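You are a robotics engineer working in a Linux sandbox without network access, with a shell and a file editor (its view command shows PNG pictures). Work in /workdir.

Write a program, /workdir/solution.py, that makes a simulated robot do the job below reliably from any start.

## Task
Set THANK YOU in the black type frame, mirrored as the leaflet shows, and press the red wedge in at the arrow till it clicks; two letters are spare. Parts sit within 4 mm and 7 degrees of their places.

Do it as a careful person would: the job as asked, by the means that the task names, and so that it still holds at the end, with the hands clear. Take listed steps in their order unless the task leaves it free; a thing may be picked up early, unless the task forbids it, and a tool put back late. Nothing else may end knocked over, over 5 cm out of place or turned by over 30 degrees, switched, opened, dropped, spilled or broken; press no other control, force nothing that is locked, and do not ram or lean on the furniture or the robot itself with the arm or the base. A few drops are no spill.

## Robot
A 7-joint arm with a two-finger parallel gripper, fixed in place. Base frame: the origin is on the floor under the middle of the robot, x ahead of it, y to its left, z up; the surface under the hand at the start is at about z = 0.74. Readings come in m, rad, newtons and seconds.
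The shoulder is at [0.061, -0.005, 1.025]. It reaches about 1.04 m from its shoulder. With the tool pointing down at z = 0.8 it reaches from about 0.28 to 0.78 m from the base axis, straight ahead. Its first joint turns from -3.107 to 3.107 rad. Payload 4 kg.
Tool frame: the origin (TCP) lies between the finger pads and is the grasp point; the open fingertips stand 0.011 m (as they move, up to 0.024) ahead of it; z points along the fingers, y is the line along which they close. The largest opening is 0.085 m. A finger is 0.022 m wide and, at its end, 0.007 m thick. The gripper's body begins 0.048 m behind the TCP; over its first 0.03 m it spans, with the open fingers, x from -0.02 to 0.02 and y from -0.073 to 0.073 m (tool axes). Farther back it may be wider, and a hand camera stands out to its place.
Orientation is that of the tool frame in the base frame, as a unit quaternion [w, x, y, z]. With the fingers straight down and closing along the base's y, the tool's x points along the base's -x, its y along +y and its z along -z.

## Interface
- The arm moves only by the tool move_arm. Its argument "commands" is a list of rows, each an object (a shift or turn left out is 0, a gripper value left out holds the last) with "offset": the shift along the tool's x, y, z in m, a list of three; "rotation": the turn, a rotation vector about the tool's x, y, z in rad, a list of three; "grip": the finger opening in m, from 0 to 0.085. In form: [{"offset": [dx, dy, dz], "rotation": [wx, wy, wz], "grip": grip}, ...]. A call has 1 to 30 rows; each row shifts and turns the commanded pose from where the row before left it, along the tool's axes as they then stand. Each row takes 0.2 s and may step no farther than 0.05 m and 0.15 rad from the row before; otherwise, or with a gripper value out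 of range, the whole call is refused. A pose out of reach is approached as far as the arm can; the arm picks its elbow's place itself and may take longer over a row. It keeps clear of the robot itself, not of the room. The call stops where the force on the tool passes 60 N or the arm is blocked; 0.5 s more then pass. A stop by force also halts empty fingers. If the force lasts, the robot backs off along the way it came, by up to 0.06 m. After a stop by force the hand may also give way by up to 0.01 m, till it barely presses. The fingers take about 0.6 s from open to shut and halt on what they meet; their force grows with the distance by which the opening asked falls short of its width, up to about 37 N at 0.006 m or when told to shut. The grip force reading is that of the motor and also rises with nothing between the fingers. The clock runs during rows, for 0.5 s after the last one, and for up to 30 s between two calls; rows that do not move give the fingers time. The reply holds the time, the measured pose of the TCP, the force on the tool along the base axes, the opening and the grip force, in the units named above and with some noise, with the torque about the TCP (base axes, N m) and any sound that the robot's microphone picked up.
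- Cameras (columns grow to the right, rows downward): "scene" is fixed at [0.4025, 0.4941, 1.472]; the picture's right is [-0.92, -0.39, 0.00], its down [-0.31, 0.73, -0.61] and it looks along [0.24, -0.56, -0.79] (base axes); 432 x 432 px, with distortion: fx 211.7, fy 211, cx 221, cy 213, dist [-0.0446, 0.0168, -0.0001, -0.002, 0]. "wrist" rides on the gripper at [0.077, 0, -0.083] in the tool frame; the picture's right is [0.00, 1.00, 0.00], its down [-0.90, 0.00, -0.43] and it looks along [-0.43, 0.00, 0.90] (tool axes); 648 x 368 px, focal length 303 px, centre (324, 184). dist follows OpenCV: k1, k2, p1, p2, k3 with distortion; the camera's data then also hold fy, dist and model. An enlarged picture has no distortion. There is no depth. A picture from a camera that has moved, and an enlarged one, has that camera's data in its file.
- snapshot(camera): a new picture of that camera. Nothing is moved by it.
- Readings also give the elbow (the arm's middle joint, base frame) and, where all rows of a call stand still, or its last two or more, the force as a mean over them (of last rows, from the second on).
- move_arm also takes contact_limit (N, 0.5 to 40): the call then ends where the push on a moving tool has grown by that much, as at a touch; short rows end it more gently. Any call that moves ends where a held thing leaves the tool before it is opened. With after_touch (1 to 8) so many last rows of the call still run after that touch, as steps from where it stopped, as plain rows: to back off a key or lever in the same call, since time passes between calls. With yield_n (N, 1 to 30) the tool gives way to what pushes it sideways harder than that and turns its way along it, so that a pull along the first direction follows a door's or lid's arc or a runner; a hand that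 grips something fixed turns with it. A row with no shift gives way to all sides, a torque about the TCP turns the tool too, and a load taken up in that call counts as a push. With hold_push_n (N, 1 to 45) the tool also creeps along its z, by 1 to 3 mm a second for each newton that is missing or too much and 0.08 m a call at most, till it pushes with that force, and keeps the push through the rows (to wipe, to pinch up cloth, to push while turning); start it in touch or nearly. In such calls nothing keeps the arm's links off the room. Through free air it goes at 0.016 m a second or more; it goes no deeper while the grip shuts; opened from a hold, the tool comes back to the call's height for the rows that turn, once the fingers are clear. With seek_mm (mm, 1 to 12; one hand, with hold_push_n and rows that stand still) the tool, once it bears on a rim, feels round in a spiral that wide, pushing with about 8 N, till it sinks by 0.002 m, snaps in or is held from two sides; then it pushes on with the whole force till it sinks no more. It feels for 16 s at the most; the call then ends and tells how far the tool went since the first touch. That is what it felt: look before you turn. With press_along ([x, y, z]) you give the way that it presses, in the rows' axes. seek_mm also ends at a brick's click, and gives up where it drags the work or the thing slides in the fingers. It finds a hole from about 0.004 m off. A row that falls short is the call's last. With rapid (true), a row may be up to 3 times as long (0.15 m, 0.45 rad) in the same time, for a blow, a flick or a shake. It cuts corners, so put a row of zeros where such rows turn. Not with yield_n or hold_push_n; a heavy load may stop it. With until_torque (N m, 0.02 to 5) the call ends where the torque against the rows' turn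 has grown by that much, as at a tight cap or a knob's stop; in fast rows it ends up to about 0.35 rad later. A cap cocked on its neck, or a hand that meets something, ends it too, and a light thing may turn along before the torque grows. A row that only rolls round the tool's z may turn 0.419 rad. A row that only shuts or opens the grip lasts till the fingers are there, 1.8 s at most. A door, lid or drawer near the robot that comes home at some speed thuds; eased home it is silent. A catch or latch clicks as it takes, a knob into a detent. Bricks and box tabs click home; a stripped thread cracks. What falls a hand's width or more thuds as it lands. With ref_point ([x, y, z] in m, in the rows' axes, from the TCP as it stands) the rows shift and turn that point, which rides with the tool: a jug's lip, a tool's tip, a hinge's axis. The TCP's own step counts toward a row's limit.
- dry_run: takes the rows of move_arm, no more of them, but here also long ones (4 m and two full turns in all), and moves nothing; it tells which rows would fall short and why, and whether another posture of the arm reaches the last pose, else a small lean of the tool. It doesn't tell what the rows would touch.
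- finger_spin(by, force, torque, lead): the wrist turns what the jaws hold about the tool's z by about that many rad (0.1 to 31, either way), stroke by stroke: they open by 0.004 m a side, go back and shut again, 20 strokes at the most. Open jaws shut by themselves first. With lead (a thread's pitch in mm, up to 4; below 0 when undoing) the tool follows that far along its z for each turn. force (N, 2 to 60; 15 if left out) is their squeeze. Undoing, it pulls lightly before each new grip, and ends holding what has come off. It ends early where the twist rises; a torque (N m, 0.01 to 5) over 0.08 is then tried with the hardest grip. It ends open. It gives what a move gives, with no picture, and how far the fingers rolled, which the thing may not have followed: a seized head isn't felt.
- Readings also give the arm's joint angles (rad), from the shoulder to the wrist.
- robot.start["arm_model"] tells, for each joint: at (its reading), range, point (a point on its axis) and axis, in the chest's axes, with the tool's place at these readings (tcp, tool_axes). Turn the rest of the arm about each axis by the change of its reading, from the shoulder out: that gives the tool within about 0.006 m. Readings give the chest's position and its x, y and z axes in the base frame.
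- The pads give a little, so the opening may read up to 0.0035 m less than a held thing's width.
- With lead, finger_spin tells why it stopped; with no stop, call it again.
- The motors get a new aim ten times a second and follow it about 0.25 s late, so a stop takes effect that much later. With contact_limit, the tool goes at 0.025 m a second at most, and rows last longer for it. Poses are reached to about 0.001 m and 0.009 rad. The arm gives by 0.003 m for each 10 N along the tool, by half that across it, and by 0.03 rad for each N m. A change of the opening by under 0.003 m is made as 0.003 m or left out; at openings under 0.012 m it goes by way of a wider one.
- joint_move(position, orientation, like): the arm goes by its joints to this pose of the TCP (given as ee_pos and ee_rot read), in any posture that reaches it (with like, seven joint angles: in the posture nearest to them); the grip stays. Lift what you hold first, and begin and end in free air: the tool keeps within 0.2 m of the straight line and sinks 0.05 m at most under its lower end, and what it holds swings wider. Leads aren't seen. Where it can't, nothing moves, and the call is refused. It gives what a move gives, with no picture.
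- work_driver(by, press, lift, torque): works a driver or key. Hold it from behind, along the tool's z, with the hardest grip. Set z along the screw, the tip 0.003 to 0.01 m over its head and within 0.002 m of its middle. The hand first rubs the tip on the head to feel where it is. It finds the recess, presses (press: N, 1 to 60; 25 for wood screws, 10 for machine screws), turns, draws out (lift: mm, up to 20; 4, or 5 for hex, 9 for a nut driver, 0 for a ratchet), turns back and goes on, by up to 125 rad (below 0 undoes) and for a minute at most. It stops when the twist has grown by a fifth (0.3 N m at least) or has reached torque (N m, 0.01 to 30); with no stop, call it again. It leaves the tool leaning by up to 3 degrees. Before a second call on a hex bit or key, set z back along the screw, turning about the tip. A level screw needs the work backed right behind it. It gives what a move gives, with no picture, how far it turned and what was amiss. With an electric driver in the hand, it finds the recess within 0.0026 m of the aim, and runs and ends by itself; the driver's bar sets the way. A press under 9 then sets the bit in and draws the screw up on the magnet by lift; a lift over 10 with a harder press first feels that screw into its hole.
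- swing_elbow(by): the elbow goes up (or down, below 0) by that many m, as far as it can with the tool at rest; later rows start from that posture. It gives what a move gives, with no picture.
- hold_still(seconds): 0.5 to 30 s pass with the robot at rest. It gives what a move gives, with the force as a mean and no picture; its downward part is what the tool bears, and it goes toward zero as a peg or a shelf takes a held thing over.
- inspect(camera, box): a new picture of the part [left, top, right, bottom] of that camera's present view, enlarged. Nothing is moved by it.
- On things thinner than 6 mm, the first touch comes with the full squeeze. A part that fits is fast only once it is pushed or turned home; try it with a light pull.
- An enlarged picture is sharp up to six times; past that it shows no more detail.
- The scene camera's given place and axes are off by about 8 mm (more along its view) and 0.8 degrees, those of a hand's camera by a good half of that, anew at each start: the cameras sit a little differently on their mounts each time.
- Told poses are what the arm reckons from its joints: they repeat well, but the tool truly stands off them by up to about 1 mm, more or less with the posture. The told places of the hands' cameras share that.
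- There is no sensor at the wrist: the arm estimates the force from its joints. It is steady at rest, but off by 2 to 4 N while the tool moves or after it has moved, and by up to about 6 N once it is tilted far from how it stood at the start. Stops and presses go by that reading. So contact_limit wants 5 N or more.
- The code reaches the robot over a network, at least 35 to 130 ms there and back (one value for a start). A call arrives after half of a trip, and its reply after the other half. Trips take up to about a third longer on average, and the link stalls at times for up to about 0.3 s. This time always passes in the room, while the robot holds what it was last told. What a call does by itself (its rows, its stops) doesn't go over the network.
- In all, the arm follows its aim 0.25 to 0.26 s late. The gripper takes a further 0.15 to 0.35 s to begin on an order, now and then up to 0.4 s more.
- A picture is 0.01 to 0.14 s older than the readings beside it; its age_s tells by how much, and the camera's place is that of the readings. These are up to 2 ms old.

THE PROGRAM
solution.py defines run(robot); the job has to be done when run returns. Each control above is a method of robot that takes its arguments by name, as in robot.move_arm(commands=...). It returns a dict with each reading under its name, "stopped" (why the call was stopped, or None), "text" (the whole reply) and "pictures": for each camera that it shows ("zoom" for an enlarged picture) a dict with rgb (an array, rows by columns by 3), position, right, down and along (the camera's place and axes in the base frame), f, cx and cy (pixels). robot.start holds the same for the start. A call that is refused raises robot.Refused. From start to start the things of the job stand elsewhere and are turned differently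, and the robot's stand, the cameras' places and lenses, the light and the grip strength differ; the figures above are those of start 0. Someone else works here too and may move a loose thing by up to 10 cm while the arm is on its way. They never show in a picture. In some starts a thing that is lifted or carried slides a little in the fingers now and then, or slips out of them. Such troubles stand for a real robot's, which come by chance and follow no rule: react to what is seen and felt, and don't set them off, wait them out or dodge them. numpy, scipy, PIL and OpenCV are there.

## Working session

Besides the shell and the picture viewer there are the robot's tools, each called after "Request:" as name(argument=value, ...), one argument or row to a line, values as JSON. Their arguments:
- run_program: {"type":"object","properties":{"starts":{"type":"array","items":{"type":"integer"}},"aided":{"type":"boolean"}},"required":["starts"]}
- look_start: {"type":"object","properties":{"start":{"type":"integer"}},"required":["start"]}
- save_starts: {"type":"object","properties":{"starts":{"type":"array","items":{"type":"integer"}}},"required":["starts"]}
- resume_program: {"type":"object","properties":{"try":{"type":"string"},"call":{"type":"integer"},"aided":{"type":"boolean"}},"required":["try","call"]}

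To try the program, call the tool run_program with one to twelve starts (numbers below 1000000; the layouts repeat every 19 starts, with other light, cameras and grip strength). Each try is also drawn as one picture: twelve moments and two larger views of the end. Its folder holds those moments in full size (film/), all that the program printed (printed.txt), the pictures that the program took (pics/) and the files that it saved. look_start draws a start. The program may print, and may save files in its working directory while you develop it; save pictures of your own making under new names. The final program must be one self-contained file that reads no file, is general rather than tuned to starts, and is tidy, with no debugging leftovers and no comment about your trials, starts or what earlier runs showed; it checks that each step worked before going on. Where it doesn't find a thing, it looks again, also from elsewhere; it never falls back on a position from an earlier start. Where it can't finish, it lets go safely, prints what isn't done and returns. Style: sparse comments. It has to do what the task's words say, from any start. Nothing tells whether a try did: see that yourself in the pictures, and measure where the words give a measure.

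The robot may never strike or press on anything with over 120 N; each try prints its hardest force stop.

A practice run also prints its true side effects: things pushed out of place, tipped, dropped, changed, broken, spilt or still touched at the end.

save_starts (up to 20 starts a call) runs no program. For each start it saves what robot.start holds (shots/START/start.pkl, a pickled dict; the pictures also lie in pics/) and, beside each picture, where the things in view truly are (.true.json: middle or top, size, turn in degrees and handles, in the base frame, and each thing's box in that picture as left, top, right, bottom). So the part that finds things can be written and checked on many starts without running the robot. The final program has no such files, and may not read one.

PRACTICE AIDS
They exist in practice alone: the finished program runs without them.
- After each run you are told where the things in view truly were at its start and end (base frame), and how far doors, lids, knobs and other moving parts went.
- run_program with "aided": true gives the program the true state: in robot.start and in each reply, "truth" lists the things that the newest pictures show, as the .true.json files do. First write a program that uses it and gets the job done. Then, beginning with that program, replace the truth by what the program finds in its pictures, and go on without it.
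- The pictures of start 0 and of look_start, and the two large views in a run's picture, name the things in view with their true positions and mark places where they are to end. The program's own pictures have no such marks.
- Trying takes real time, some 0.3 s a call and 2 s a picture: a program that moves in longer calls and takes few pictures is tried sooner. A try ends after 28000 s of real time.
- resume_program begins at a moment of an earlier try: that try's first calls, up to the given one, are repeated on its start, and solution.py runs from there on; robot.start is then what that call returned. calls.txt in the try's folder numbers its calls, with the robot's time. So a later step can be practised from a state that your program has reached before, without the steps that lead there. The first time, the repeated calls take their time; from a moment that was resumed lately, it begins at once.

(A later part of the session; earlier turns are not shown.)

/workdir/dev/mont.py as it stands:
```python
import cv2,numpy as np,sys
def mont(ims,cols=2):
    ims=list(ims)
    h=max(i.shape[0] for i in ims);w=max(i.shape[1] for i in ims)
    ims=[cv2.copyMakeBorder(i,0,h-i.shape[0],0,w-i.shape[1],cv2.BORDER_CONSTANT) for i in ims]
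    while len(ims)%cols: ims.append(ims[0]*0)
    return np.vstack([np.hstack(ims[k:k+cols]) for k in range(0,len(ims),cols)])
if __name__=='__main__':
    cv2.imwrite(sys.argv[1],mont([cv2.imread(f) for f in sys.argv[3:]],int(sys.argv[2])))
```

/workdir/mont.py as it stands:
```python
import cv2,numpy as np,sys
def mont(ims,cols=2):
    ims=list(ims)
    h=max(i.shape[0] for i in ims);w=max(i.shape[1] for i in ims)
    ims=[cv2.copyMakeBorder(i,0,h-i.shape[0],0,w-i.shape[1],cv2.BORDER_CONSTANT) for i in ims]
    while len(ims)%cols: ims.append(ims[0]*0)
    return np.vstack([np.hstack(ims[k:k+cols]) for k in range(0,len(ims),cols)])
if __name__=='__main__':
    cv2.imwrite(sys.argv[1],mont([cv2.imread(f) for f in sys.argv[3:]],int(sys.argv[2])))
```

View /workdir/v/a.png

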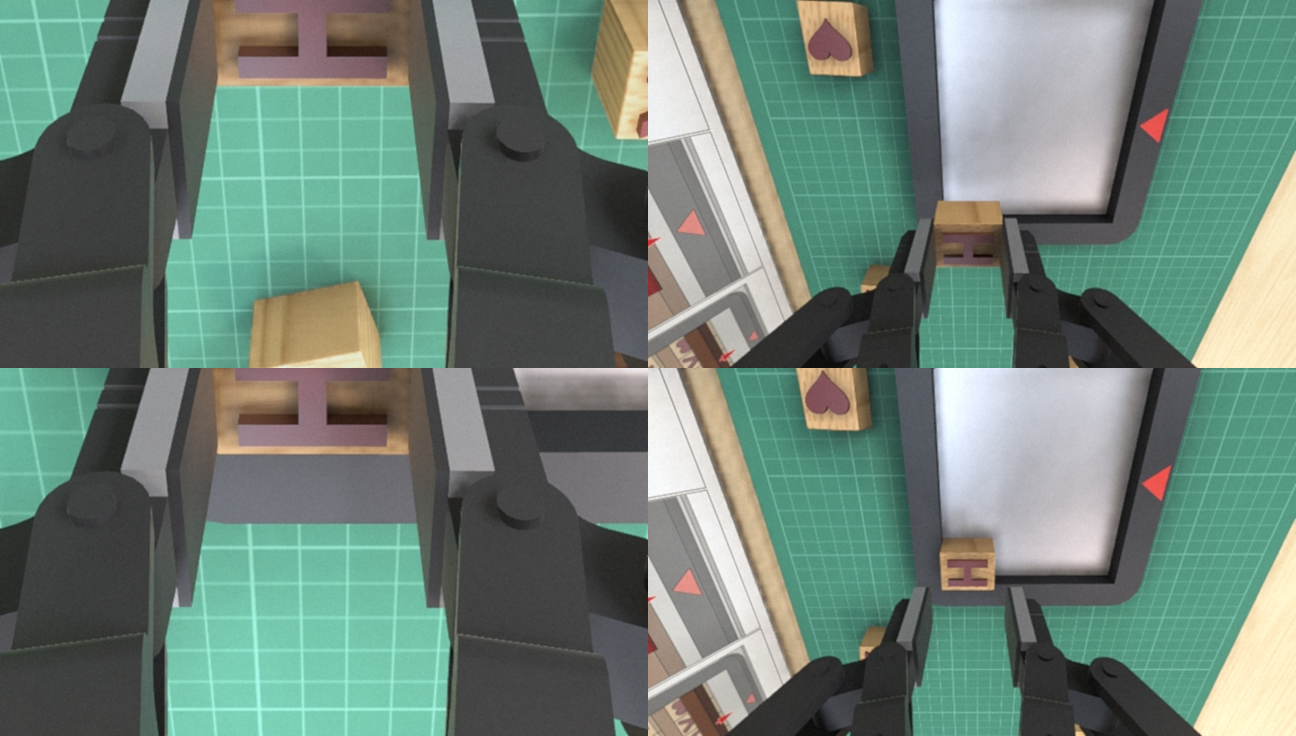

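```bash
cd /workdir; mkdir -p src; cat > src/a_geometry.py <<'EOF'
"""Sets THANK YOU in the type frame as the leaflet shows it and locks it with the wedge.

Poses are 4x4 matrices in the base frame. Seen from the arrow's side, the frame's x points to
the right and its y away from the arrow; a part in its place has the same axes.
"""
import itertools
from collections import namedtuple

import cv2
import numpy as np
from scipy.ndimage import gaussian_filter1d, map_coordinates
from scipy.spatial.transform import Rotation

MM = 0.001
EX, EY, EZ = np.eye(3)

TABLE_Z = 0.74
MAT = np.array([400, 160, 5]) * MM          # half sizes
INNER = np.array([61, 52]) * MM
OUTER = np.array([79, 70]) * MM
WALL, PLATE, RELIEF = 11 * MM, 5 * MM, 3 * MM
BLOCK = np.array([12, 15, 10]) * MM
BAR = np.array([60.5, 7, 8]) * MM
WEDGE = np.array([28, 7, 11]) * MM

ROWS = (("K", "N", "A", "H", "T"), ("heart", "U", "O", "Y", "heart"))
SAME_UPSIDE_DOWN = ("H", "N", "O", "bar", "wedge")


def arc(radius, y, start, stop):
    return [(radius * np.cos(a), y + radius * np.sin(a)) for a in np.radians(np.linspace(start, stop, 9))]


def mirrored(half):
    return half + [(-x, y) for x, y in half[::-1] if x]


# Outlines of the raised faces in mm: clockwise round the ink, anticlockwise round a hole.
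GLYPHS = {
    "T": [mirrored([(8, 11), (8, 7), (2, 7), (2, -11)])],
    "H": [mirrored([(4, 2), (4, 11), (8, 11), (8, -11), (4, -11), (4, -2)])],
    "A": [mirrored([(2.4, 11), (9.1, -11), (5, -11), (3.6, -6.6)]), [(0, 5), (-2.3, -2.4), (2.3, -2.4)]],
    "N": [[(-8, 11), (-4, 11), (-4, -3.2), (3.9, 11), (8, 11), (8, -11), (4, -11), (4, 3.2), (-3.9, -11),
           (-8, -11)]],
    "K": [[(-8.5, 11), (-3.7, 11), (4, 1.6), (4, 11), (8, 11), (8, -11), (4, -11), (4, -4.6), (1.7, -2.2),
           (-4.4, -11), (-8.9, -11), (-1.4, 1.2)]],
    "Y": [mirrored([(0, 3), (4.6, 11), (9, 11), (2, -2), (2, -11)])],
    "O": [arc(8, 3, 180, 0) + arc(8, -3, 0, -180), arc(4, 3, 0, 180) + arc(4, -3, 180, 360)],
    "U": [[(8, 11)] + arc(8, -3, 0, -180) + [(-8, 11), (-4, 11)] + arc(4, -3, 180, 360) + [(4, 11)]],
    "heart": [mirrored([(0, 5), (1.5, 7.2), (3.5, 8.4), (5.5, 8.5), (7.5, 7.6), (9.1, 5.6), (9.5, 3.6),
                        (8.7, 1), (7.3, -0.8), (2, -5.6), (0, -8.2)])],
    "E": [[(-7, 11), (7.4, 11), (7.4, -11), (-7, -11), (-7, -7), (3.4, -7), (3.4, -2), (-5, -2), (-5, 2),
           (3.4, 2), (3.4, 7), (-7, 7)]],
    "V": [mirrored([(0, -5.2), (5, 11), (9, 11), (2.4, -11)])],
}


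class Trouble(Exception):
    """A step did not work out and may be tried again."""


# ---------------------------------------------------------------- geometry

def pose(R=np.eye(3), p=(0, 0, 0)):
    T = np.eye(4)
    T[:3, :3], T[:3, 3] = R, p
    return T


def turn(v):
    return Rotation.from_rotvec(v).as_matrix()


def rotvec(R):
    return Rotation.from_matrix(R[:3, :3]).as_rotvec()


def inv(T):
    return pose(T[:3, :3].T, -T[:3, :3].T @ T[:3, 3])


def carry(T, points):
    return np.asarray(points) @ T[:3, :3].T + T[:3, 3]


def shifted(T, by):
    return pose(T[:3, :3], T[:3, 3] + by)


def unit(v):
    return v / np.maximum(np.linalg.norm(v, axis=-1, keepdims=True), 1e-12)


def wrap(angle):
    return (angle + np.pi) % (2 * np.pi) - np.pi


def heading(v):
    return np.arctan2(v[1], v[0])


def apart(A, B):
    """Distance and angle between two poses."""
    return np.linalg.norm(A[:3, 3] - B[:3, 3]), np.linalg.norm(rotvec(A[:3, :3].T @ B[:3, :3]))


Box = namedtuple("Box", "T half")
CORNERS = np.array(list(itertools.product((-1, 1), repeat=3)))


def box(T, x, y, z):
    lo, hi = np.sort([x, y, z]).T
    return Box(T @ pose(p=(lo + hi) / 2), (hi - lo) / 2)


def corners(b):
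    return carry(b.T, CORNERS * b.half)


def clearance(first, second):
    """Least separation between two sets of boxes; below zero where they overlap."""
    if not first or not second:
        return np.inf
    A, a = (np.array(v)[:, None] for v in zip(*first))
    B, b = (np.array(v)[None] for v in zip(*second))
    U, V = np.broadcast_arrays(A[..., :3, :3].swapaxes(-1, -2), B[..., :3, :3].swapaxes(-1, -2))
    crossed = np.cross(U[:, :, :, None], V[:, :, None]).reshape(*U.shape[:2], 9, 3)
    axes = unit(np.concatenate([U, V, crossed], 2))

    def spread(W, half):
        return (abs(axes @ W.swapaxes(-1, -2)) * half[:, :, None]).sum(-1)

    between = abs((axes * (B - A)[:, :, None, :3, 3]).sum(-1))
    gaps = np.where(abs(axes).sum(-1) > 0.5, between - spread(U, a) - spread(V, b), -np.inf)
    return gaps.max(-1).min()


def hidden(eye, points, boxes):
    """Which points lie behind one of the boxes, seen from eye."""
    out = np.zeros(len(points), bool)
    for T, half in boxes:
        start = (eye - T[:3, 3]) @ T[:3, :3]
        ray = (points - eye) @ T[:3, :3] + 1e-12
        t0, t1 = (-half - start) / ray, (half - start) / ray
        enter, leave = np.minimum(t0, t1).max(1), np.maximum(t0, t1).min(1)
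        out |= (enter < leave) & (enter < 0.992) & (leave > 0)
    return out


def half_size(kind):
    return {"bar": BAR, "wedge": WEDGE}.get(kind, BLOCK)


def solid(kind, T):
    x, y, z = half_size(kind)
    boxes = [box(T, (-x, x), (-y, y), (-z, z))]
    if kind in GLYPHS:
        boxes.append(box(T, (-9 * MM, 9 * MM), (-11 * MM, 11 * MM), (z, z + RELIEF)))
    return boxes


def frame_solid(T):
    (a, b), (A, B) = INNER, OUTER
    return ([box(T, (-A, A), (-B, B), (-PLATE, 0))]
            + [box(T, (s * a, s * A), (-B, B), (0, WALL)) for s in (-1, 1)]
            + [box(T, (-A, A), (s * b, s * B), (0, WALL)) for s in (-1, 1)])


def tip_length(gap):
    """How far the fingertips stand ahead of the TCP."""
    return np.sqrt(0.0571 ** 2 - (gap / 2 - 0.005) ** 2) - 0.0326


def finger_solid(T, gap):
    tip, g = tip_length(gap), gap / 2
    steps = ((0.011, 0.0075, 0, 0.012), (0.011, 0.014, 0.012, 0.039), (0.018, 0.034, 0.039, 0.085))
    return [box(T, (-w, w), (s * g, s * (g + thick)), (tip - far, tip - near))
            for w, thick, near, far in steps for s in (-1, 1)]


def hand_solid(T, gap):
    """Fingers, linkage, wrist, camera, its bracket and the box opposite it."""
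    return finger_solid(T, gap) + [box(T, *np.array(b) * MM) for b in (
        ((-20, 20), (-73, 73), (-100, -48)), ((-42, 42), (-46, 46), (-310, -80)),
        ((62, 102), (-16, 16), (-118, -74)), ((30, 85), (-46, 46), (-160, -125)),
        ((-60, -30), (-20, 20), (-135, -95)))]


EOF
cat > src/b_arm.py <<'EOF'
# ---------------------------------------------------------------- arm

DOWN = np.diag([1.0, -1.0, -1.0])


def hand(yaw, tilt=0.0, roll=0.0):
    """Tool axes with the camera towards yaw; a positive tilt raises the camera's side."""
    return Rotation.from_euler("ZYX", [yaw, -tilt, roll]).as_matrix() @ DOWN


def hand_angles(T):
    """Yaw, tilt and roll, with the yaw counted so that the last joint never has to wrap."""
    yaw, pitch, roll = Rotation.from_matrix(T[:3, :3] @ DOWN).as_euler("ZYX")
    bearing = heading(T[:3, 3])
    return np.array([bearing + wrap(yaw - bearing), -pitch, roll])


class Arm:
    def __init__(self, robot):
        self.robot = robot
        model = robot.start["arm_model"]
        joints = np.array(model["point"] + [model["tcp"]])[[1, 3, 5, 7]]
        self.shoulder = joints[0] + robot.start["chest position"]
        self.lengths = np.linalg.norm(np.diff(joints, axis=0), axis=1)
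        self.note(robot.start)
        self.aim = self.at

    def note(self, reply):
        w, x, y, z = reply["ee_rot"]
        self.at = pose(Rotation.from_quat([x, y, z, w]).as_matrix(), reply["ee_pos"])
        self.gap = reply["finger_gap"]
        self.reply = reply

    def posture(self, T):
        """Stretch, the three wrist angles and the elbow's place, with the elbow up."""
        upper, fore, tool = self.lengths
        reach = T[:3, 3] - tool * T[:3, 2] - self.shoulder
        d = np.linalg.norm(reach)
        side = unit(np.cross(EZ, reach))
        lift = np.arccos(np.clip((upper ** 2 + d ** 2 - fore ** 2) / (2 * upper * d), -1, 1))
        elbow = turn(-lift * side) @ reach * upper / d
        forearm = unit(reach - elbow)
        hinge = unit(np.cross(forearm, T[:3, 2]))
        twist = np.arctan2(hinge @ np.cross(forearm, side), hinge @ side)
        spin = np.arctan2(hinge @ T[:3, 0], -hinge @ T[:3, 1])
        return d / (upper + fore), twist, np.arccos(forearm @ T[:3, 2]), spin, self.shoulder + elbow

    def strain(self, T):
        """Near 0 for an easy pose, 1 at the edge of what the arm does well."""
        stretch, twist, bend, spin, _ = self.posture(T)
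        return max(0, (stretch - 0.9) / 0.088, (0.5 - stretch) / 0.12, (abs(twist) - 1.2) / 0.6,
                   (bend - 1.6) / 0.35, (0.5 - bend) / 0.25, (abs(spin) - 2.2) / 0.7,
                   (abs(hand_angles(T)[0] - heading(T[:3, 3])) - 2.3) / 0.6)

    def path(self, start, goal, step=0.04):
        a, b = hand_angles(start), hand_angles(goal)
        if start is self.aim:
            spin = self.reply["joint angles"][6]
            if abs(spin) > 2 and (a[0] - heading(start[:3, 3])) * spin < -4:
                a[0] += 2 * np.pi * np.sign(spin)
        shift = goal[:3, 3] - start[:3, 3]
        n = int(max(np.linalg.norm(shift) / step, abs(b - a).sum() / 0.14)) + 1
        return [pose(hand(*(a + (b - a) * t)), start[:3, 3] + shift * t) for t in np.arange(1, n + 1) / n]

    def move(self, *goals, step=0.04, grip=None, pause=0, **options):
        """Goes straight through the goals and tells whether nothing stopped the arm."""
        poses = [self.aim]
        for goal in goals:
            poses += self.path(poses[-1], goal, step)
        poses += poses[-1:] * pause
        rows = [{"offset": S[:3, 3].tolist(), "rotation": rotvec(S).tolist()}
                for S in (inv(A) @ B for A, B in zip(poses, poses[1:]))]
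        if grip is not None:
            rows[0]["grip"] = float(np.clip(grip, 0, 0.085))
        for i in range(0, len(rows), 30):
            self.note(self.robot.move_arm(commands=rows[i:i + 30], **options))
            if self.reply["stopped"]:
                self.aim = self.at
                return False
        self.aim = poses[-1]
        return True

    def go(self, *goals, **options):
        if not self.move(*goals, **options):
            raise Trouble(self.reply["stopped"])

    def grip(self, gap):
        self.move(grip=gap, pause=5)

    def settle(self, goal, step=0.02):
        """In free air: goes to the goal and takes out what the arm falls short by."""
        self.go(goal, step=step)
        for _ in range(2):
            off, angle = apart(self.at, goal)
            if off < 0.7 * MM and angle < 0.008:
                break
            self.aim = self.at
            self.go(goal)
        if apart(self.at, goal)[0] > 3 * MM:
            raise Trouble("the arm falls short")

    def raise_elbow(self):
        low = self.posture(self.at)[4][2] - self.reply["elbow"][2]
        if low > 0.015:
            self.note(self.robot.swing_elbow(by=float(low)))


EOF
cat > src/c_edges.py <<'EOF'
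# ---------------------------------------------------------------- pictures and edge fitting

LENS = pose(np.array([[0, -0.903, -0.43], [1, 0, 0], [0, -0.43, 0.903]]) / [1, 1.0002, 1.0002],
            (0.077, 0, -0.083))
OPPONENT = np.array([[1, -1, 0], [0, -0.7, 0.7], [0.17, 0.17, 0.16]]).T


class View:
    def __init__(self, picture, camera, tool=None, gap=None):
        self.f, self.centre = picture["f"], np.array([picture["cx"], picture["cy"]])
        self.rgb = picture["rgb"].astype(np.float32)
        if "dist" in picture:
            K = np.array([[self.f, 0, self.centre[0]], [0, self.f, self.centre[1]], [0, 0, 1]])
            self.rgb = cv2.undistort(self.rgb, K, np.array(picture["dist"], float))
        self.size = np.array(self.rgb.shape[1::-1])
        self.camera, self.tool = camera, tool
        self.fingers = [] if tool is None else finger_solid(tool, gap) + hand_solid(tool, gap)[6:7]

    @property
    def eye(self):
        return self.camera[:3, 3]

    def project(self, points):
        local = carry(inv(self.camera), points)
        return local[..., :2] / np.maximum(local[..., 2:], 1e-6) * self.f + self.centre

    def rays(self, pixels):
        flat = (pixels - self.centre) / self.f
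        return np.concatenate([flat, np.ones_like(flat[..., :1])], -1) @ self.camera[:3, :3].T

    def sees(self, points, blockers=()):
        pixels = self.project(points)
        inside = ((pixels > 2) & (pixels < self.size - 3)).all(-1)
        return inside & ~hidden(self.eye, points, self.fingers + list(blockers))

    def colours(self, pixels):
        where = [pixels[..., 1], pixels[..., 0]]
        return np.stack([map_coordinates(self.rgb[..., c], where, order=1, mode="nearest")
                         for c in range(3)], -1)

    def flatten(self, T, half, scale):
        """The plane z = 0 of T as a picture (columns along x, rows along y) and where it is valid."""
        x, y = np.meshgrid(*(np.arange(-round(h / scale), round(h / scale) + 1) * scale for h in half))
        points = carry(T, np.stack([x, y, 0 * x], -1))
        pixels = self.project(points).astype(np.float32)
        coarse = points[::3, ::3]
        valid = self.sees(coarse.reshape(-1, 3)).reshape(coarse.shape[:2])
        valid = valid.repeat(3, 0).repeat(3, 1)[:x.shape[0], :x.shape[1]]
        return cv2.remap(self.rgb, pixels, None, cv2.INTER_LINEAR, borderMode=cv2.BORDER_REPLICATE), valid


# Points on a model's edges; each shows where both of its normals face the camera.
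Edges = namedtuple("Edges", "point tangent first second weight")


def edges(lines, spacing=2 * MM):
    rows = []
    for a, b, first, second, weight in lines:
        n = max(1, round(np.linalg.norm(b - a) / spacing))
        rows += [(a + (b - a) * t, unit(b - a), first, second, weight) for t in (np.arange(n) + 0.5) / n]
    return Edges(*map(np.array, zip(*rows)))


def sides(outline):
    """Sides of a clockwise outline in mm, with their outward normals."""
    points = np.c_[outline, np.zeros(len(outline))] * MM
    return [(a, b, unit(np.cross(EZ, b - a))) for a, b in zip(points, np.roll(points, -1, 0))]


def prism_lines(kind):
    x, y, z = half_size(kind) / MM
    profile = [(y, z), (y, -3), (5, -z)] if kind == "wedge" else [(y, z), (y, -z)]
    faces = [[np.roll(v, 1) for v in side] for side in sides(mirrored(profile))]
    end = x * MM * EX
    creases = [(a + s * end, b + s * end, n, s * EX) for a, b, n in faces for s in (-1, 1)]
    creases += [(a - end, a + end, n, before[2]) for (a, _, n), before in zip(faces, np.roll(faces, 1, 0))]
    lines = [(a, b, s * n, -s * m, 1.0) for a, b, n, m in creases for s in (-1, 1)]
    return lines + [(a, b, n, m, 0.5) for a, b, n, m in creases if n @ m < 0.5]


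def relief_lines(outline, base, height):
    """A raised outline ends at its foot where its side shows, else at its top."""
    return [(a + z * EZ, b + z * EZ, EZ, s * n, 1.0)
            for a, b, n in sides(outline) for s, z in ((1, base), (-1, base + height))]


def frame_lines(whole):
    x, y = INNER / MM
    lines = relief_lines([(x, y), (-x, y), (-x, -y), (x, -y)], 0, WALL)
    if whole:
        x, y = OUTER / MM
        lines += [(a + unit(b - a) * 0.02 + WALL * EZ, b - unit(b - a) * 0.02 + WALL * EZ, EZ, -n, 1.0)
                  for a, b, n in sides([(x, y), (x, -y), (-x, -y), (-x, y)])]
    return lines


MODELS = {kind: edges(prism_lines(kind)) for kind in ("block", "bar", "wedge")}
MODELS.update({kind: edges(prism_lines(kind) + [line for outline in outlines
                                                for line in relief_lines(outline, BLOCK[2], RELIEF)])
               for kind, outlines in GLYPHS.items()})
MODELS.update(floor=edges(frame_lines(False), 4 * MM), frame=edges(frame_lines(True), 4 * MM))

Match = namedtuple("Match", "point normal miss strength weight")


def match_edges(view, kind, T, reach, blockers=()):
    """For each visible model point, the best colour step within reach across its edge."""
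    model, R = MODELS[kind], T[:3, :3]
    points = carry(T, model.point)
    back = unit(view.eye - points) @ R
    facing = np.minimum((model.first * back).sum(1), (model.second * back).sum(1))
    use = (facing > np.where(model.weight < 1, 0.15, 0)) & view.sees(points, blockers)
    points, tangent = points[use], model.tangent[use] @ R.T
    normal = unit(np.cross(tangent, points - view.eye))
    across = np.linspace(-1, 1, 41) * reach
    probes = (points[:, None, None] + across[:, None, None] * normal[:, None, None]
              + np.array([[-0.6], [0], [0.6]]) * MM * tangent[:, None, None])
    profile = view.colours(view.project(probes)).mean(2)
    profile = profile @ OPPONENT / (profile.mean((1, 2))[:, None, None] + 25)
    pixel = np.linalg.norm(T[:3, 3] - view.eye) / view.f
    blur = max(1.5, 0.8 * pixel / (reach / 20))
    slope = np.linalg.norm(gaussian_filter1d(profile, blur, 1, order=1, mode="nearest"), axis=2) * blur * 2.5
    peak = (slope[:, 1:-1] >= slope[:, :-2]) & (slope[:, 1:-1] > slope[:, 2:])
    i = (peak * slope[:, 1:-1] * np.exp(-(across[1:-1] / reach) ** 2)).argmax(1) + 1
    a, b, c = (slope[np.arange(len(i)), i + k] for k in (-1, 0, 1))
    miss = across[i] + reach / 20 * np.clip(0.5 * (a - c) / (a - 2 * b + c - 1e-9), -0.5, 0.5)
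    return Match(points, normal, miss, np.clip(b * peak.any(1) / 0.1, 0, 1), model.weight[use])


def robust_step(J, miss, weight, scale, stiffness, pull):
    """Least squares step with outliers played down, held back by a prior."""
    step = np.zeros(J.shape[1])
    for _ in range(4):
        w = weight / (1 + ((miss - J @ step) / scale) ** 2) / scale ** 2
        step = np.linalg.solve(J.T * w @ J + np.diag(stiffness), J.T * w @ miss + stiffness * pull)
    return step


def jacobian(match, pivot):
    return np.c_[match.normal, np.cross(match.point - pivot, match.normal)]


def nudged(T, step):
    return pose(turn(step[3:]) @ T[:3, :3], T[:3, 3] + step[:3])


FREE = (0.01, 0.01, 0.01, 0.2, 0.2, 0.3)
FLAT = (0.01, 0.01, 1e-5, 1e-4, 1e-4, 0.3)


def fit(views, kind, T, blockers=(), reaches=(4, 3, 2, 1.2, 1), give=FREE):
    """Refines a pose on the edges; also gives the share of the visible edges that were found."""
    start = T
    for reach in np.array(reaches) * MM:
        found = Match(*map(np.concatenate, zip(*(match_edges(v, kind, T, reach, blockers) for v in views))))
        if len(found.miss) < 12:
            return start, 0.0
        J, weight = jacobian(found, T[:3, 3]), found.weight * found.strength ** 2
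        pull = np.r_[start[:3, 3] - T[:3, 3], rotvec(start[:3, :3] @ T[:3, :3].T)]
        step = robust_step(J, found.miss, weight, reach / 4, np.array(give) ** -2.0, pull)
        T = nudged(T, step)
    close = np.exp(-((found.miss - J @ step) / (0.4 * MM)) ** 2)
    return T, np.average(close * found.strength, weights=found.weight)


def calibrate(views, frame):
    """The camera's true place on the hand and the frame's pose, from several views of its floor."""
    lens = LENS
    stiffness = np.array([0.05, 0.05, 0.05, 1e-5, 1e-5, 0.5] + [0.02] * 6) ** -2.0
    for reach in np.array([14, 10, 7, 5, 3, 2, 1.5, 1.5]) * MM:
        rows = []
        for view in views:
            view.camera = view.tool @ lens
            found = match_edges(view, "floor", frame, reach)
            into_tool = np.kron(np.eye(2), view.tool[:3, :3])
            rows.append((np.c_[jacobian(found, frame[:3, 3]), -jacobian(found, view.eye) @ into_tool],
                         found.miss, found.strength))
        J, miss, weight = map(np.concatenate, zip(*rows))
        step = robust_step(J, miss, weight, reach / 4, stiffness, 0)
        frame, lens = nudged(frame, step[:6]), nudged(lens, step[6:])
    return lens, frame, np.median(abs(miss - J @ step))


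EOF
cat > dev/build.sh <<'EOF'
#!/bin/bash
# usage: build.sh [extra dev file]
cd /workdir; cat src/*.py > dev/core.py
if [ -n "$1" ]; then cat dev/core.py "$@" > solution.py; else cp dev/core.py solution.py; fi
python3 -c "import ast;ast.parse(open('/workdir/solution.py').read())"
EOF
chmod +x dev/build.sh
cat > dev/collect.py <<'EOF'
import pickle
def run(robot):
    arm=Arm(robot); out=[]
    truth={}
    def note(o):
        for t in o.get('truth') or []: truth[(t['name'],tuple(t['centre']))]=t
    note(robot.start)
    def shot(tag,zoom=1):
        if zoom==1: o=robot.snapshot(camera='wrist');p=o['pictures']['wrist']
        else: o=robot.inspect(camera='wrist',box=[324-324/zoom,184-184/zoom,324+324/zoom,184+184/zoom]);p=o['pictures']['zoom']
        note(o); out.append(dict(p=p,tag=tag,at=arm.at,aim=arm.aim,gap=arm.gap,truth=o['truth'],q=arm.reply['joint angles'],post=arm.posture(arm.at)[:4],strain=arm.strain(arm.aim)))
    def aimat(t,d,yaw,tilt):
        R=hand(yaw,tilt); return pose(R,np.array(t)-R@(LENS[:3,3]+LENS[:3,2]*d))
    def go(T):
        arm.go(T,pause=1); arm.raise_elbow()
    mat=np.array([t for t in truth.values() if 'board' in t['name']][0]['centre'])+[0,0,.005]
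    for yaw,tilt,d in [(-1.57,0,.2),(-1.57,.75,.2),(0,.1,.26),(1.57,.75,.2),(1.57,0,.2),(2.4,0,.2)]:
        go(aimat(mat,d,yaw,tilt)); shot('cal',1.3)
    for dx,dy in [(.08,.3),(.08,0),(.08,-.3),(-.14,-.3),(-.14,0),(-.14,.3)]:
        t=mat+[dx,dy,0]
        T=min((aimat(t,.3,0,tl) for tl in (.45,.3,.15,0,.6)),key=lambda T:max(arm.strain(T),.6))
        go(T); shot('survey')
    leaf=box(pose(turn([0,.5,0]),mat+[.175,0,-.01]),(0,.05),(-.215,.215),(0,.3))
    for t in sorted([t for t in truth.values() if any(k in t['name'] for k in('block','bar','wedge'))],key=lambda t:t['centre'][1]):
        c=np.array(t['centre']); 
        for k,d in enumerate((.22,.18)):
            az=heading(c)+(.9 if k else -.9)
            want=unit(np.array([np.cos(az)*.5,np.sin(az)*.5,-1]))*[(-1 if k else 1),1,1]
            C=[aimat(c,d,heading(c)+y,tl) for y in np.arange(-2.4,2.5,.4) for tl in(-.15,0,.2,.45,.7,.9)]
            C=[T for T in C if arm.strain(T)<.9 and T[2,3]>.82 and all(clearance(hand_solid(S,.085),[leaf])>.012 for S in arm.path(arm.aim,T))]
            if not C: continue
            go(min(C,key=lambda T:-(T@LENS)[:3,2]@want+.02*apart(T,arm.aim)[1])); shot((t['name'],t['centre']),1.6 if 'bar' in t['name'] else 2.5)
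    pickle.dump((out,list(truth.values())),open('pics.pkl','wb'))
    print('max err',max(apart(o['at'],o['aim'])[0] for o in out))
EOF
dev/build.sh dev/collect.py
```

```text
(no output)
```

Request:
run_program(
  starts=[17,2],
  aided=true,
)

```text
start 17: the program ran to its end; ended at 179 s after 107 calls; force stops 0; side effects: none; picture: runs/007_start17/film.png
truly, at the start (base frame, m): letter t type block middle [0.725, -0.211, 0.762], turned 3.0 degrees; letter h type block middle [0.758, -0.054, 0.762], turned 179.0 degrees; letter a type block middle [0.72, -0.337, 0.762], turned 4.0 degrees; letter n type block middle [0.802, 0.267, 0.755], turned 80.0 degrees; letter k type block middle [0.761, 0.153, 0.762], turned 159.0 degrees; heart type block middle [0.754, -0.099, 0.762], turned -14.0 degrees; letter y type block middle [0.732, 0.094, 0.762], turned -123.0 degrees; letter o type block middle [0.662, -0.264, 0.762], turned 140.0 degrees; letter u type block middle [0.674, 0.292, 0.762], turned 65.0 degrees; heart type block middle [0.6, 0.09, 0.762], turned 148.0 degrees; spacing bar middle [0.476, 0.07, 0.758], turned 51.0 degrees; spacing bar middle [0.468, -0.213, 0.758], turned -147.0 degrees; red locking wedge middle [0.466, -0.079, 0.757], turned 51.0 degrees; black type frame middle [0.615, -0.035, 0.758], turned -90.0 degrees; green project board middle [0.615, -0.035, 0.745], turned -90.0 degrees; letter e type block middle [0.605, -0.25, 0.762], turned -94.0 degrees
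truly, at the end (base frame, m): letter t type block middle [0.725, -0.211, 0.762], turned 3.0 degrees; letter h type block middle [0.758, -0.054, 0.762], turned 179.0 degrees; letter a type block middle [0.72, -0.337, 0.762], turned 4.0 degrees; letter n type block middle [0.802, 0.267, 0.755], turned 80.0 degrees; letter k type block middle [0.761, 0.153, 0.762], turned 159.0 degrees; heart type block middle [0.754, -0.099, 0.762], turned -14.0 degrees; letter y type block middle [0.732, 0.094, 0.762], turned -123.0 degrees; letter o type block middle [0.662, -0.264, 0.762], turned 140.0 degrees; letter u type block middle [0.674, 0.292, 0.762], turned 65.0 degrees; heart type block middle [0.6, 0.09, 0.762], turned 148.0 degrees; spacing bar middle [0.476, 0.07, 0.758], turned 51.0 degrees; spacing bar middle [0.468, -0.213, 0.758], turned -147.0 degrees; red locking wedge middle [0.466, -0.079, 0.757], turned 51.0 degrees; black type frame middle [0.615, -0.035, 0.758], turned -90.0 degrees; green project board middle [0.615, -0.035, 0.745], turned -90.0 degrees; type setting leaflet middle [0.895, -0.016, 0.873], turned -91.0 degrees
max err 0.002661356251103242

start 2: the program ran to its end; ended at 183 s after 108 calls; force stops 0; side effects: none; picture: runs/007_start2/film.png
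truly, at the start (base frame, m): letter t type block middle [0.717, -0.177, 0.762], turned -97.0 degrees; letter h type block middle [0.744, 0.028, 0.762], turned -77.0 degrees; letter a type block middle [0.682, -0.459, 0.762], turned 33.0 degrees; letter n type block middle [0.605, 0.245, 0.762], turned 14.0 degrees; letter k type block middle [0.65, -0.024, 0.762], turned 137.0 degrees; letter y type block middle [0.605, 0.08, 0.762], turned -88.0 degrees; letter o type block middle [0.766, -0.441, 0.762], turned -74.0 degrees; letter u type block middle [0.624, 0.196, 0.762], turned -75.0 degrees; heart type block middle [0.729, -0.021, 0.762], turned 158.0 degrees; spacing bar middle [0.497, 0.003, 0.758], turned -108.0 degrees; spacing bar middle [0.559, -0.507, 0.758], turned 77.0 degrees; red locking wedge middle [0.502, -0.208, 0.757], turned -106.0 degrees; black type frame middle [0.615, -0.135, 0.758], turned -90.0 degrees; green project board middle [0.615, -0.135, 0.745], turned -90.0 degrees; letter v type block middle [0.68, -0.28, 0.762], turned -85.0 degrees; letter e type block middle [0.605, -0.35, 0.762], turned -94.0 degrees
truly, at the end (base frame, m): letter t type block middle [0.717, -0.177, 0.762], turned -97.0 degrees; letter n type block middle [0.605, 0.245, 0.762], turned 14.0 degrees; letter k type block middle [0.65, -0.024, 0.762], turned 137.0 degrees; letter y type block middle [0.605, 0.08, 0.762], turned -88.0 degrees; letter u type block middle [0.624, 0.196, 0.762], turned -75.0 degrees; heart type block middle [0.729, -0.021, 0.762], turned 158.0 degrees; spacing bar middle [0.497, 0.003, 0.758], turned -108.0 degrees; spacing bar middle [0.559, -0.507, 0.758], turned 77.0 degrees; red locking wedge middle [0.502, -0.208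, 0.757], turned -106.0 degrees; pack of backing boards middle [0.55, 0.555, 0.749], turned -2.0 degrees; black type frame middle [0.615, -0.135, 0.758], turned -90.0 degrees; green project board middle [0.615, -0.135, 0.745], turned -90.0 degrees
max err 0.0027988974046227353
```

Request:
run_program(
  starts=[0,10,13,14,16],
  aided=true,
)

```text
start 0: the program ran to its end; ended at 187 s after 111 calls; force stops 0; side effects: none; picture: runs/008_start0/film.png
truly, at the start (base frame, m): letter t type block middle [0.573, -0.011, 0.762], turned 79.0 degrees; letter h type block middle [0.652, 0.085, 0.762], turned 177.0 degrees; letter a type block middle [0.727, -0.4, 0.762], turned 61.0 degrees; letter n type block middle [0.632, 0.246, 0.762], turned 58.0 degrees; letter k type block middle [0.714, 0.0, 0.762], turned -126.0 degrees; heart type block middle [0.755, -0.301, 0.762], turned 73.0 degrees; letter y type block middle [0.736, -0.174, 0.762], turned 148.0 degrees; letter o type block middle [0.662, -0.379, 0.762], turned 118.0 degrees; letter u type block middle [0.701, 0.105, 0.762], turned 55.0 degrees; heart type block middle [0.754, -0.229, 0.762], turned -108.0 degrees; spacing bar middle [0.439, 0.033, 0.755], turned 55.0 degrees; spacing bar middle [0.42, -0.349, 0.747], turned 111.0 degrees; red locking wedge middle [0.44, -0.078, 0.753], turned 131.0 degrees; black type frame middle [0.615, -0.135, 0.758], turned -90.0 degrees; green project board middle [0.615, -0.135, 0.745], turned -90.0 degrees; letter v type block middle [0.68, -0.28, 0.762], turned -85.0 degrees
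truly, at the end (base frame, m): letter t type block middle [0.573, -0.011, 0.762], turned 79.0 degrees; letter h type block middle [0.652, 0.085, 0.762], turned 177.0 degrees; letter n type block middle [0.632, 0.246, 0.762], turned 58.0 degrees; letter k type block middle [0.714, 0.0, 0.762], turned -126.0 degrees; spacing bar middle [0.439, 0.033, 0.755], turned 55.0 degrees; spacing bar middle [0.42, -0.349, 0.747], turned 111.0 degrees; red locking wedge middle [0.44, -0.078, 0.753], turned 131.0 degrees; pack of backing boards middle [0.55, 0.555, 0.749], turned -2.0 degrees; black type frame middle [0.615, -0.135, 0.758], turned -90.0 degrees; green project board middle [0.615, -0.135, 0.745], turned -90.0 degrees; pack of padded bags middle [0.85, 0.63, 0.767], turned -94.0 degrees
max err 0.0015458033612669778

start 10: the program crashed; ended at 0 s after 0 calls; force stops 0; side effects: none; picture: runs/008_start10/film.png
truly, at the start (base frame, m): letter t type block middle [0.605, -0.28, 0.762], turned -86.0 degrees; letter h type block middle [0.745, 0.054, 0.762], turned 179.0 degrees; letter a type block middle [0.711, -0.435, 0.762], turned -13.0 degrees; letter n type block middle [0.605, 0.209, 0.762], turned 96.0 degrees; letter k type block middle [0.748, -0.173, 0.762], turned -77.0 degrees; heart type block middle [0.734, -0.097, 0.762], turned 22.0 degrees; letter y type block middle [0.674, 0.073, 0.762], turned 112.0 degrees; letter o type block middle [0.709, -0.507, 0.762], turned -116.0 degrees; letter u type block middle [0.731, 0.115, 0.762], turned 4.0 degrees; heart type block middle [0.74, -0.007, 0.762], turned -18.0 degrees; spacing bar middle [0.502, 0.156, 0.758], turned -107.0 degrees; spacing bar middle [0.475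, -0.37, 0.758], turned -65.0 degrees; red locking wedge middle [0.444, -0.053, 0.747], turned -90.0 degrees
truly, at the end (base frame, m): letter t type block middle [0.605, -0.28, 0.762], turned -86.0 degrees; letter h type block middle [0.745, 0.054, 0.762], turned 179.0 degrees; letter a type block middle [0.711, -0.435, 0.762], turned -13.0 degrees; letter n type block middle [0.605, 0.209, 0.762], turned 96.0 degrees; letter k type block middle [0.748, -0.173, 0.762], turned -77.0 degrees; heart type block middle [0.734, -0.097, 0.762], turned 22.0 degrees; letter y type block middle [0.674, 0.073, 0.762], turned 112.0 degrees; letter o type block middle [0.709, -0.507, 0.762], turned -116.0 degrees; letter u type block middle [0.731, 0.115, 0.762], turned 4.0 degrees; heart type block middle [0.74, -0.007, 0.762], turned -18.0 degrees; spacing bar middle [0.502, 0.156, 0.758], turned -107.0 degrees; spacing bar middle [0.475, -0.37, 0.758], turned -65.0 degrees; red locking wedge middle [0.444, -0.053, 0.747], turned -90.0 degrees
Traceback (most recent call last):
  File "solution.py", line 494, in run
    mat=np.array([t for t in truth.values() if 'board' in t['name']][0]['centre'])+[0,0,.005]
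                 ~~~~~~~~~~~~~~~~~~~~~~~~~~~~~~~~~~~~~~~~~~~~~~~~~~~^^^
IndexError: list index out of range

start 13: the program crashed; ended at 0 s after 0 calls; force stops 0; side effects: none; picture: runs/008_start13/film.png
truly, at the start (base frame, m): letter t type block middle [0.731, -0.275, 0.762], turned 52.0 degrees; letter h type block middle [0.728, -0.156, 0.762], turned -80.0 degrees; letter a type block middle [0.752, -0.538, 0.762], turned 126.0 degrees; letter n type block middle [0.637, 0.126, 0.762], turned 91.0 degrees; letter k type block middle [0.605, -0.062, 0.762], turned -45.0 degrees; heart type block middle [0.73, -0.334, 0.762], turned -94.0 degrees; letter y type block middle [0.605, 0.03, 0.762], turned -88.0 degrees; letter o type block middle [0.746, -0.475, 0.762], turned 86.0 degrees; letter u type block middle [0.568, 0.168, 0.762], turned -72.0 degrees; heart type block middle [0.737, 0.027, 0.762], turned -102.0 degrees; spacing bar middle [0.543, -0.018, 0.758], turned 86.0 degrees; spacing bar middle [0.55, -0.512, 0.758], turned 124.0 degrees; red locking wedge middle [0.462, -0.192, 0.757], turned 95.0 degrees
truly, at the end (base frame, m): letter t type block middle [0.731, -0.275, 0.762], turned 52.0 degrees; letter h type block middle [0.728, -0.156, 0.762], turned -80.0 degrees; letter a type block middle [0.752, -0.538, 0.762], turned 126.0 degrees; letter n type block middle [0.637, 0.126, 0.762], turned 91.0 degrees; letter k type block middle [0.605, -0.062, 0.762], turned -45.0 degrees; heart type block middle [0.73, -0.334, 0.762], turned -94.0 degrees; letter y type block middle [0.605, 0.03, 0.762], turned -88.0 degrees; letter o type block middle [0.746, -0.475, 0.762], turned 86.0 degrees; letter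 u type block middle [0.568, 0.168, 0.762], turned -72.0 degrees; heart type block middle [0.737, 0.027, 0.762], turned -102.0 degrees; spacing bar middle [0.543, -0.018, 0.758], turned 86.0 degrees; spacing bar middle [0.55, -0.512, 0.758], turned 124.0 degrees; red locking wedge middle [0.462, -0.192, 0.757], turned 95.0 degrees
Traceback (most recent call last):
  File "solution.py", line 494, in run
    mat=np.array([t for t in truth.values() if 'board' in t['name']][0]['centre'])+[0,0,.005]
                 ~~~~~~~~~~~~~~~~~~~~~~~~~~~~~~~~~~~~~~~~~~~~~~~~~~~^^^
IndexError: list index out of range

start 14: the program ran to its end; ended at 174 s after 103 calls; force stops 0; side effects: none; picture: runs/008_start14/film.png
truly, at the start (base frame, m): letter t type block middle [0.726, -0.152, 0.762], turned -1.0 degrees; letter h type block middle [0.755, 0.115, 0.762], turned -88.0 degrees; letter a type block middle [0.71, -0.349, 0.762], turned 157.0 degrees; letter n type block middle [0.754, 0.263, 0.762], turned 41.0 degrees; letter k type block middle [0.749, 0.04, 0.762], turned 139.0 degrees; heart type block middle [0.733, -0.247, 0.762], turned 76.0 degrees; letter y type block middle [0.631, 0.161, 0.762], turned 46.0 degrees; letter o type block middle [0.645, -0.383, 0.762], turned -57.0 degrees; letter u type block middle [0.575, 0.226, 0.762], turned 110.0 degrees; heart type block middle [0.626, 0.083, 0.762], turned -36.0 degrees; spacing bar middle [0.454, 0.19, 0.758], turned 2.0 degrees; spacing bar middle [0.481, -0.191, 0.758], turned -99.0 degrees; red locking wedge middle [0.501, 0.085, 0.757], turned -168.0 degrees; letter e type block middle [0.605, -0.25, 0.762], turned -94.0 degrees; black type frame middle [0.615, -0.035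, 0.758], turned -90.0 degrees; green project board middle [0.615, -0.035, 0.745], turned -90.0 degrees
truly, at the end (base frame, m): letter t type block middle [0.726, -0.152, 0.762], turned -1.0 degrees; letter h type block middle [0.755, 0.115, 0.762], turned -88.0 degrees; letter a type block middle [0.744, -0.396, 0.762], turned 158.0 degrees; letter n type block middle [0.754, 0.263, 0.762], turned 41.0 degrees; letter k type block middle [0.749, 0.04, 0.762], turned 139.0 degrees; heart type block middle [0.733, -0.247, 0.762], turned 76.0 degrees; letter y type block middle [0.631, 0.161, 0.762], turned 46.0 degrees; letter o type block middle [0.645, -0.383, 0.762], turned -57.0 degrees; letter u type block middle [0.575, 0.226, 0.762], turned 110.0 degrees; heart type block middle [0.626, 0.083, 0.762], turned -36.0 degrees; spacing bar middle [0.454, 0.19, 0.758], turned 2.0 degrees; spacing bar middle [0.481, -0.191, 0.758], turned -99.0 degrees; red locking wedge middle [0.501, 0.085, 0.757], turned -168.0 degrees; type setting leaflet middle [0.891, -0.034, 0.873], turned -89.0 degrees; black type frame middle [0.615, -0.035, 0.758], turned -90.0 degrees; green project board middle [0.615, -0.035, 0.745], turned -90.0 degrees
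max err 0.0027536531603523265

start 16: the program ran to its end; ended at 173 s after 106 calls; force stops 0; side effects: none; picture: runs/008_start16/film.png
truly, at the start (base frame, m): letter t type block middle [0.677, -0.014, 0.762], turned -2.0 degrees; letter h type block middle [0.749, -0.002, 0.762], turned -58.0 degrees; letter a type block middle [0.753, -0.433, 0.762], turned -129.0 degrees; letter n type block middle [0.733, 0.104, 0.762], turned 4.0 degrees; letter k type block middle [0.728, -0.285, 0.762], turned 164.0 degrees; heart type block middle [0.664, -0.347, 0.762], turned 172.0 degrees; letter y type block middle [0.731, -0.108, 0.762], turned 140.0 degrees; letter o type block middle [0.708, -0.494, 0.762], turned -92.0 degrees; letter u type block middle [0.587, 0.241, 0.762], turned 72.0 degrees; heart type block middle [0.747, 0.052, 0.762], turned 164.0 degrees; spacing bar middle [0.476, 0.111, 0.758], turned 148.0 degrees; spacing bar middle [0.5, -0.265, 0.758], turned 158.0 degrees; red locking wedge middle [0.465, -0.034, 0.757], turned 155.0 degrees; black type frame middle [0.615, -0.135, 0.758], turned -90.0 degrees; green project board middle [0.615, -0.135, 0.745], turned -90.0 degrees; letter v type block middle [0.68, -0.28, 0.762], turned -85.0 degrees
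truly, at the end (base frame, m): letter t type block middle [0.677, -0.014, 0.762], turned -2.0 degrees; letter a type block middle [0.753, -0.433, 0.762], turned -129.0 degrees; letter k type block middle [0.728, -0.285, 0.762], turned 164.0 degrees; heart type block middle [0.664, -0.347, 0.762], turned 172.0 degrees; letter y type block middle [0.731, -0.108, 0.762], turned 140.0 degrees; letter o type block middle [0.708, -0.494, 0.762], turned -92.0 degrees; letter u type block middle [0.587, 0.241, 0.762], turned 72.0 degrees; spacing bar middle [0.476, 0.111, 0.758], turned 148.0 degrees; spacing bar middle [0.5, -0.265, 0.758], turned 158.0 degrees; red locking wedge middle [0.465, -0.034, 0.757], turned 155.0 degrees; pack of backing boards middle [0.55, 0.555, 0.749], turned -2.0 degrees; black type frame middle [0.615, -0.135, 0.758], turned -90.0 degrees; green project board middle [0.615, -0.135, 0.745], turned -90.0 degrees
max err 0.0014170945117162961
```

```bash
cd /workdir; cat > dev/ds.py <<'EOF'
import sys,glob,pickle; sys.path.insert(0,'/workdir/dev')
from core import *
from mont import mont
np.set_printoptions(suppress=True,linewidth=200,precision=2)
def kind_of(n):
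    return 'bar' if 'bar' in n else 'wedge' if 'wedge' in n else 'heart' if 'heart' in n else n.split()[1].upper() if 'letter' in n else n
def load(f):
    out,truth=pickle.load(open(f,'rb'))
    told=[pose(np.array([o['p'][k] for k in('right','down','along')]).T,o['p']['position'])@inv(LENS) for o in out]
    dp=np.mean([o['at'][:3,3]-t[:3,3] for o,t in zip(out,told)],0)
    dr=np.mean([rotvec(o['at']@inv(t)) for o,t in zip(out,told)],0)
    V=[]
    for o,t in zip(out,told):
        t=nudged(pose(Rotation.from_matrix(t[:3,:3]).as_matrix(),t[:3,3]),np.r_[dp,dr])
        v=View(o['p'],t@LENS,t,o['gap']);v.tag=o['tag'];v.o=o;V.append(v)
    fr=[t for t in truth if 'frame' in t['name']][0]
    F0=pose(turn([0,0,-np.pi/2]),fr['centre'][:2]+[.755])
    lens,F,res=calibrate([v for v in V if v.tag=='cal'],shifted(F0,[.003,-.003,0]))
    for v in V: v.camera=v.tool@lens
    return V,truth,F,F0,lens,res
FILES=sorted(glob.glob('/workdir/runs/00[78]_*/pics.pkl'))
def draw(v,kind,T,im=None,blockers=(),col=(255,0,0)):
    if im is None: im=v.rgb[...,::-1].astype(np.uint8).copy()
    m=match_edges(v,kind,T,.001,blockers)
    for q in v.project(m.point): cv2.circle(im,tuple((q*16).astype(int)),14,col,-1,cv2.LINE_AA,4)
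    return im
if __name__=='__main__':
    for f in FILES:
        V,truth,F,F0,lens,res=load(f)
        print(f[14:26],'frame err',(F-F0)[:3,3]*1000,round(rotvec(F@inv(F0))[2]*1000,1),'lens',(lens-LENS)[:3,3]*1000,rotvec(lens@inv(LENS))*1000,round(res*1000,3))
    for v in V[:12]: print(np.array(v.o['q']),np.array(v.o['post']),round(v.o['strain'],2))
EOF
python3 dev/ds.py
```

```text
007_start17/ frame err [ 0.33  0.06 -0.03] -8.9 lens [ 4.91  0.81 -1.64] [-5.07  5.08  0.46] 0.09
007_start2/p frame err [ 0.13 -0.95  0.48] 4.6 lens [-0.44 -3.71 -1.44] [-1.29 -0.41 -3.64] 0.07
008_start0/p frame err [ 0.1   0.07 -0.12] -1.1 lens [ 1.85 -0.74 -7.99] [ 1.16 -3.07  6.65] 0.053
008_start14/ frame err [ 1.21  0.14 -0.25] 2.6 lens [-5.63  2.98  9.62] [-2.53 -7.44 -4.15] 0.07
008_start16/ frame err [ 0.33 -0.06 -0.04] -0.9 lens [ 0.86 -5.06  5.68] [-3.14 -4.73 -0.66] 0.075
[-0.13  0.81  0.25  1.31 -0.21  1.05 -1.16] [ 0.8   0.    1.04 -1.32] 0
[ 0.37  0.96  0.25  1.38  0.6   1.08 -2.14] [ 0.78 -0.79  1.18 -2.27] 0.1
[-0.38  0.73 -0.24  1.28  0.17  1.05  0.13] [0.8  0.02 1.04 0.25] 0
[-0.64  1.22 -0.03  0.73 -0.56  1.67  2.28] [0.93 0.59 1.65 2.29] 0.35
[-0.08  0.8   0.27  1.33 -0.23  1.04  1.95] [0.79 0.   1.02 1.78] 0
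[-0.2   0.78  0.06  1.35 -0.05  1.02  2.67] [0.78 0.   1.01 2.62] 0.6
[ 0.58  0.58  0.39  1.55 -0.15  0.62 -0.2 ] [ 0.73 -0.25  0.63 -0.53] 0
[-0.22  0.54  0.11  1.58 -0.32  0.61  0.52] [0.71 0.21 0.6  0.42] 0
[-0.74  0.9   0.03  0.88 -0.38  1.06  0.89] [0.9  0.35 1.04 0.88] 0.02
[-1.09  0.57 -0.05  1.53 -0.48  0.87  1.33] [0.72 0.52 0.87 1.36] 0
[-0.65  0.14 -0.16  2.21 -0.46  0.43  0.87] [0.46 0.5  0.43 0.9 ] 0.32
[ 0.88  0.17  0.34  2.18  0.41  0.45 -0.9 ] [ 0.49 -0.56  0.49 -1.06] 0.12
```

```bash
cd /workdir; cat > /tmp/t.py <<'EOF'
import sys; sys.path.insert(0,'/workdir/dev')
from ds import *
D=[load(f) for f in FILES]
pickle.dump(D,open('data/D.pkl','wb'))
ims=[]
for V,truth,F,F0,lens,res in D:
    S=[v for v in V if v.tag=='survey']
    l2,F2,r2=calibrate([v for v in V if v.tag=='cal']+[S[1],S[4]],F)
    print((F2-F0)[:3,3]*1000,rotvec(F2@inv(F0))[2]*1000,(l2-lens)[:3,3]*1000,rotvec(l2@inv(lens))*1000,r2*1000)
    for v in V: v.camera=v.tool@lens
V=D[0][0]
cv2.imwrite('v/a.png',mont([v.rgb[...,::-1].astype(np.uint8) for v in V if v.tag=='survey']))
EOF
python3 /tmp/t.py
```

```text
[ 0.34  0.04 -0.03] -0.15621178083460321 [ 0.03 -0.5   0.11] [ 1.61 -0.37 -8.65] 0.09195106469855478
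[ 0.12 -0.94  0.46] -1.7639340839328512 [-0.15 -0.36 -0.06] [-4.38  0.87  5.33] 0.08454068746083149
[ 0.1   0.07 -0.06] 0.32412032346497266 [ 0.33 -0.34  0.17] [-0.86 -1.81 -1.89] 0.06621378824165164
[ 1.22  0.14 -0.2 ] 0.3589360714859897 [0.38 0.12 0.28] [-0.4  -2.46  2.21] 0.09440431160370852
[ 0.33 -0.06 -0.04] 1.5877333450674223 [-0.06  0.12 -0.04] [ 1.65  0.27 -2.1 ] 0.08499337010760134
```

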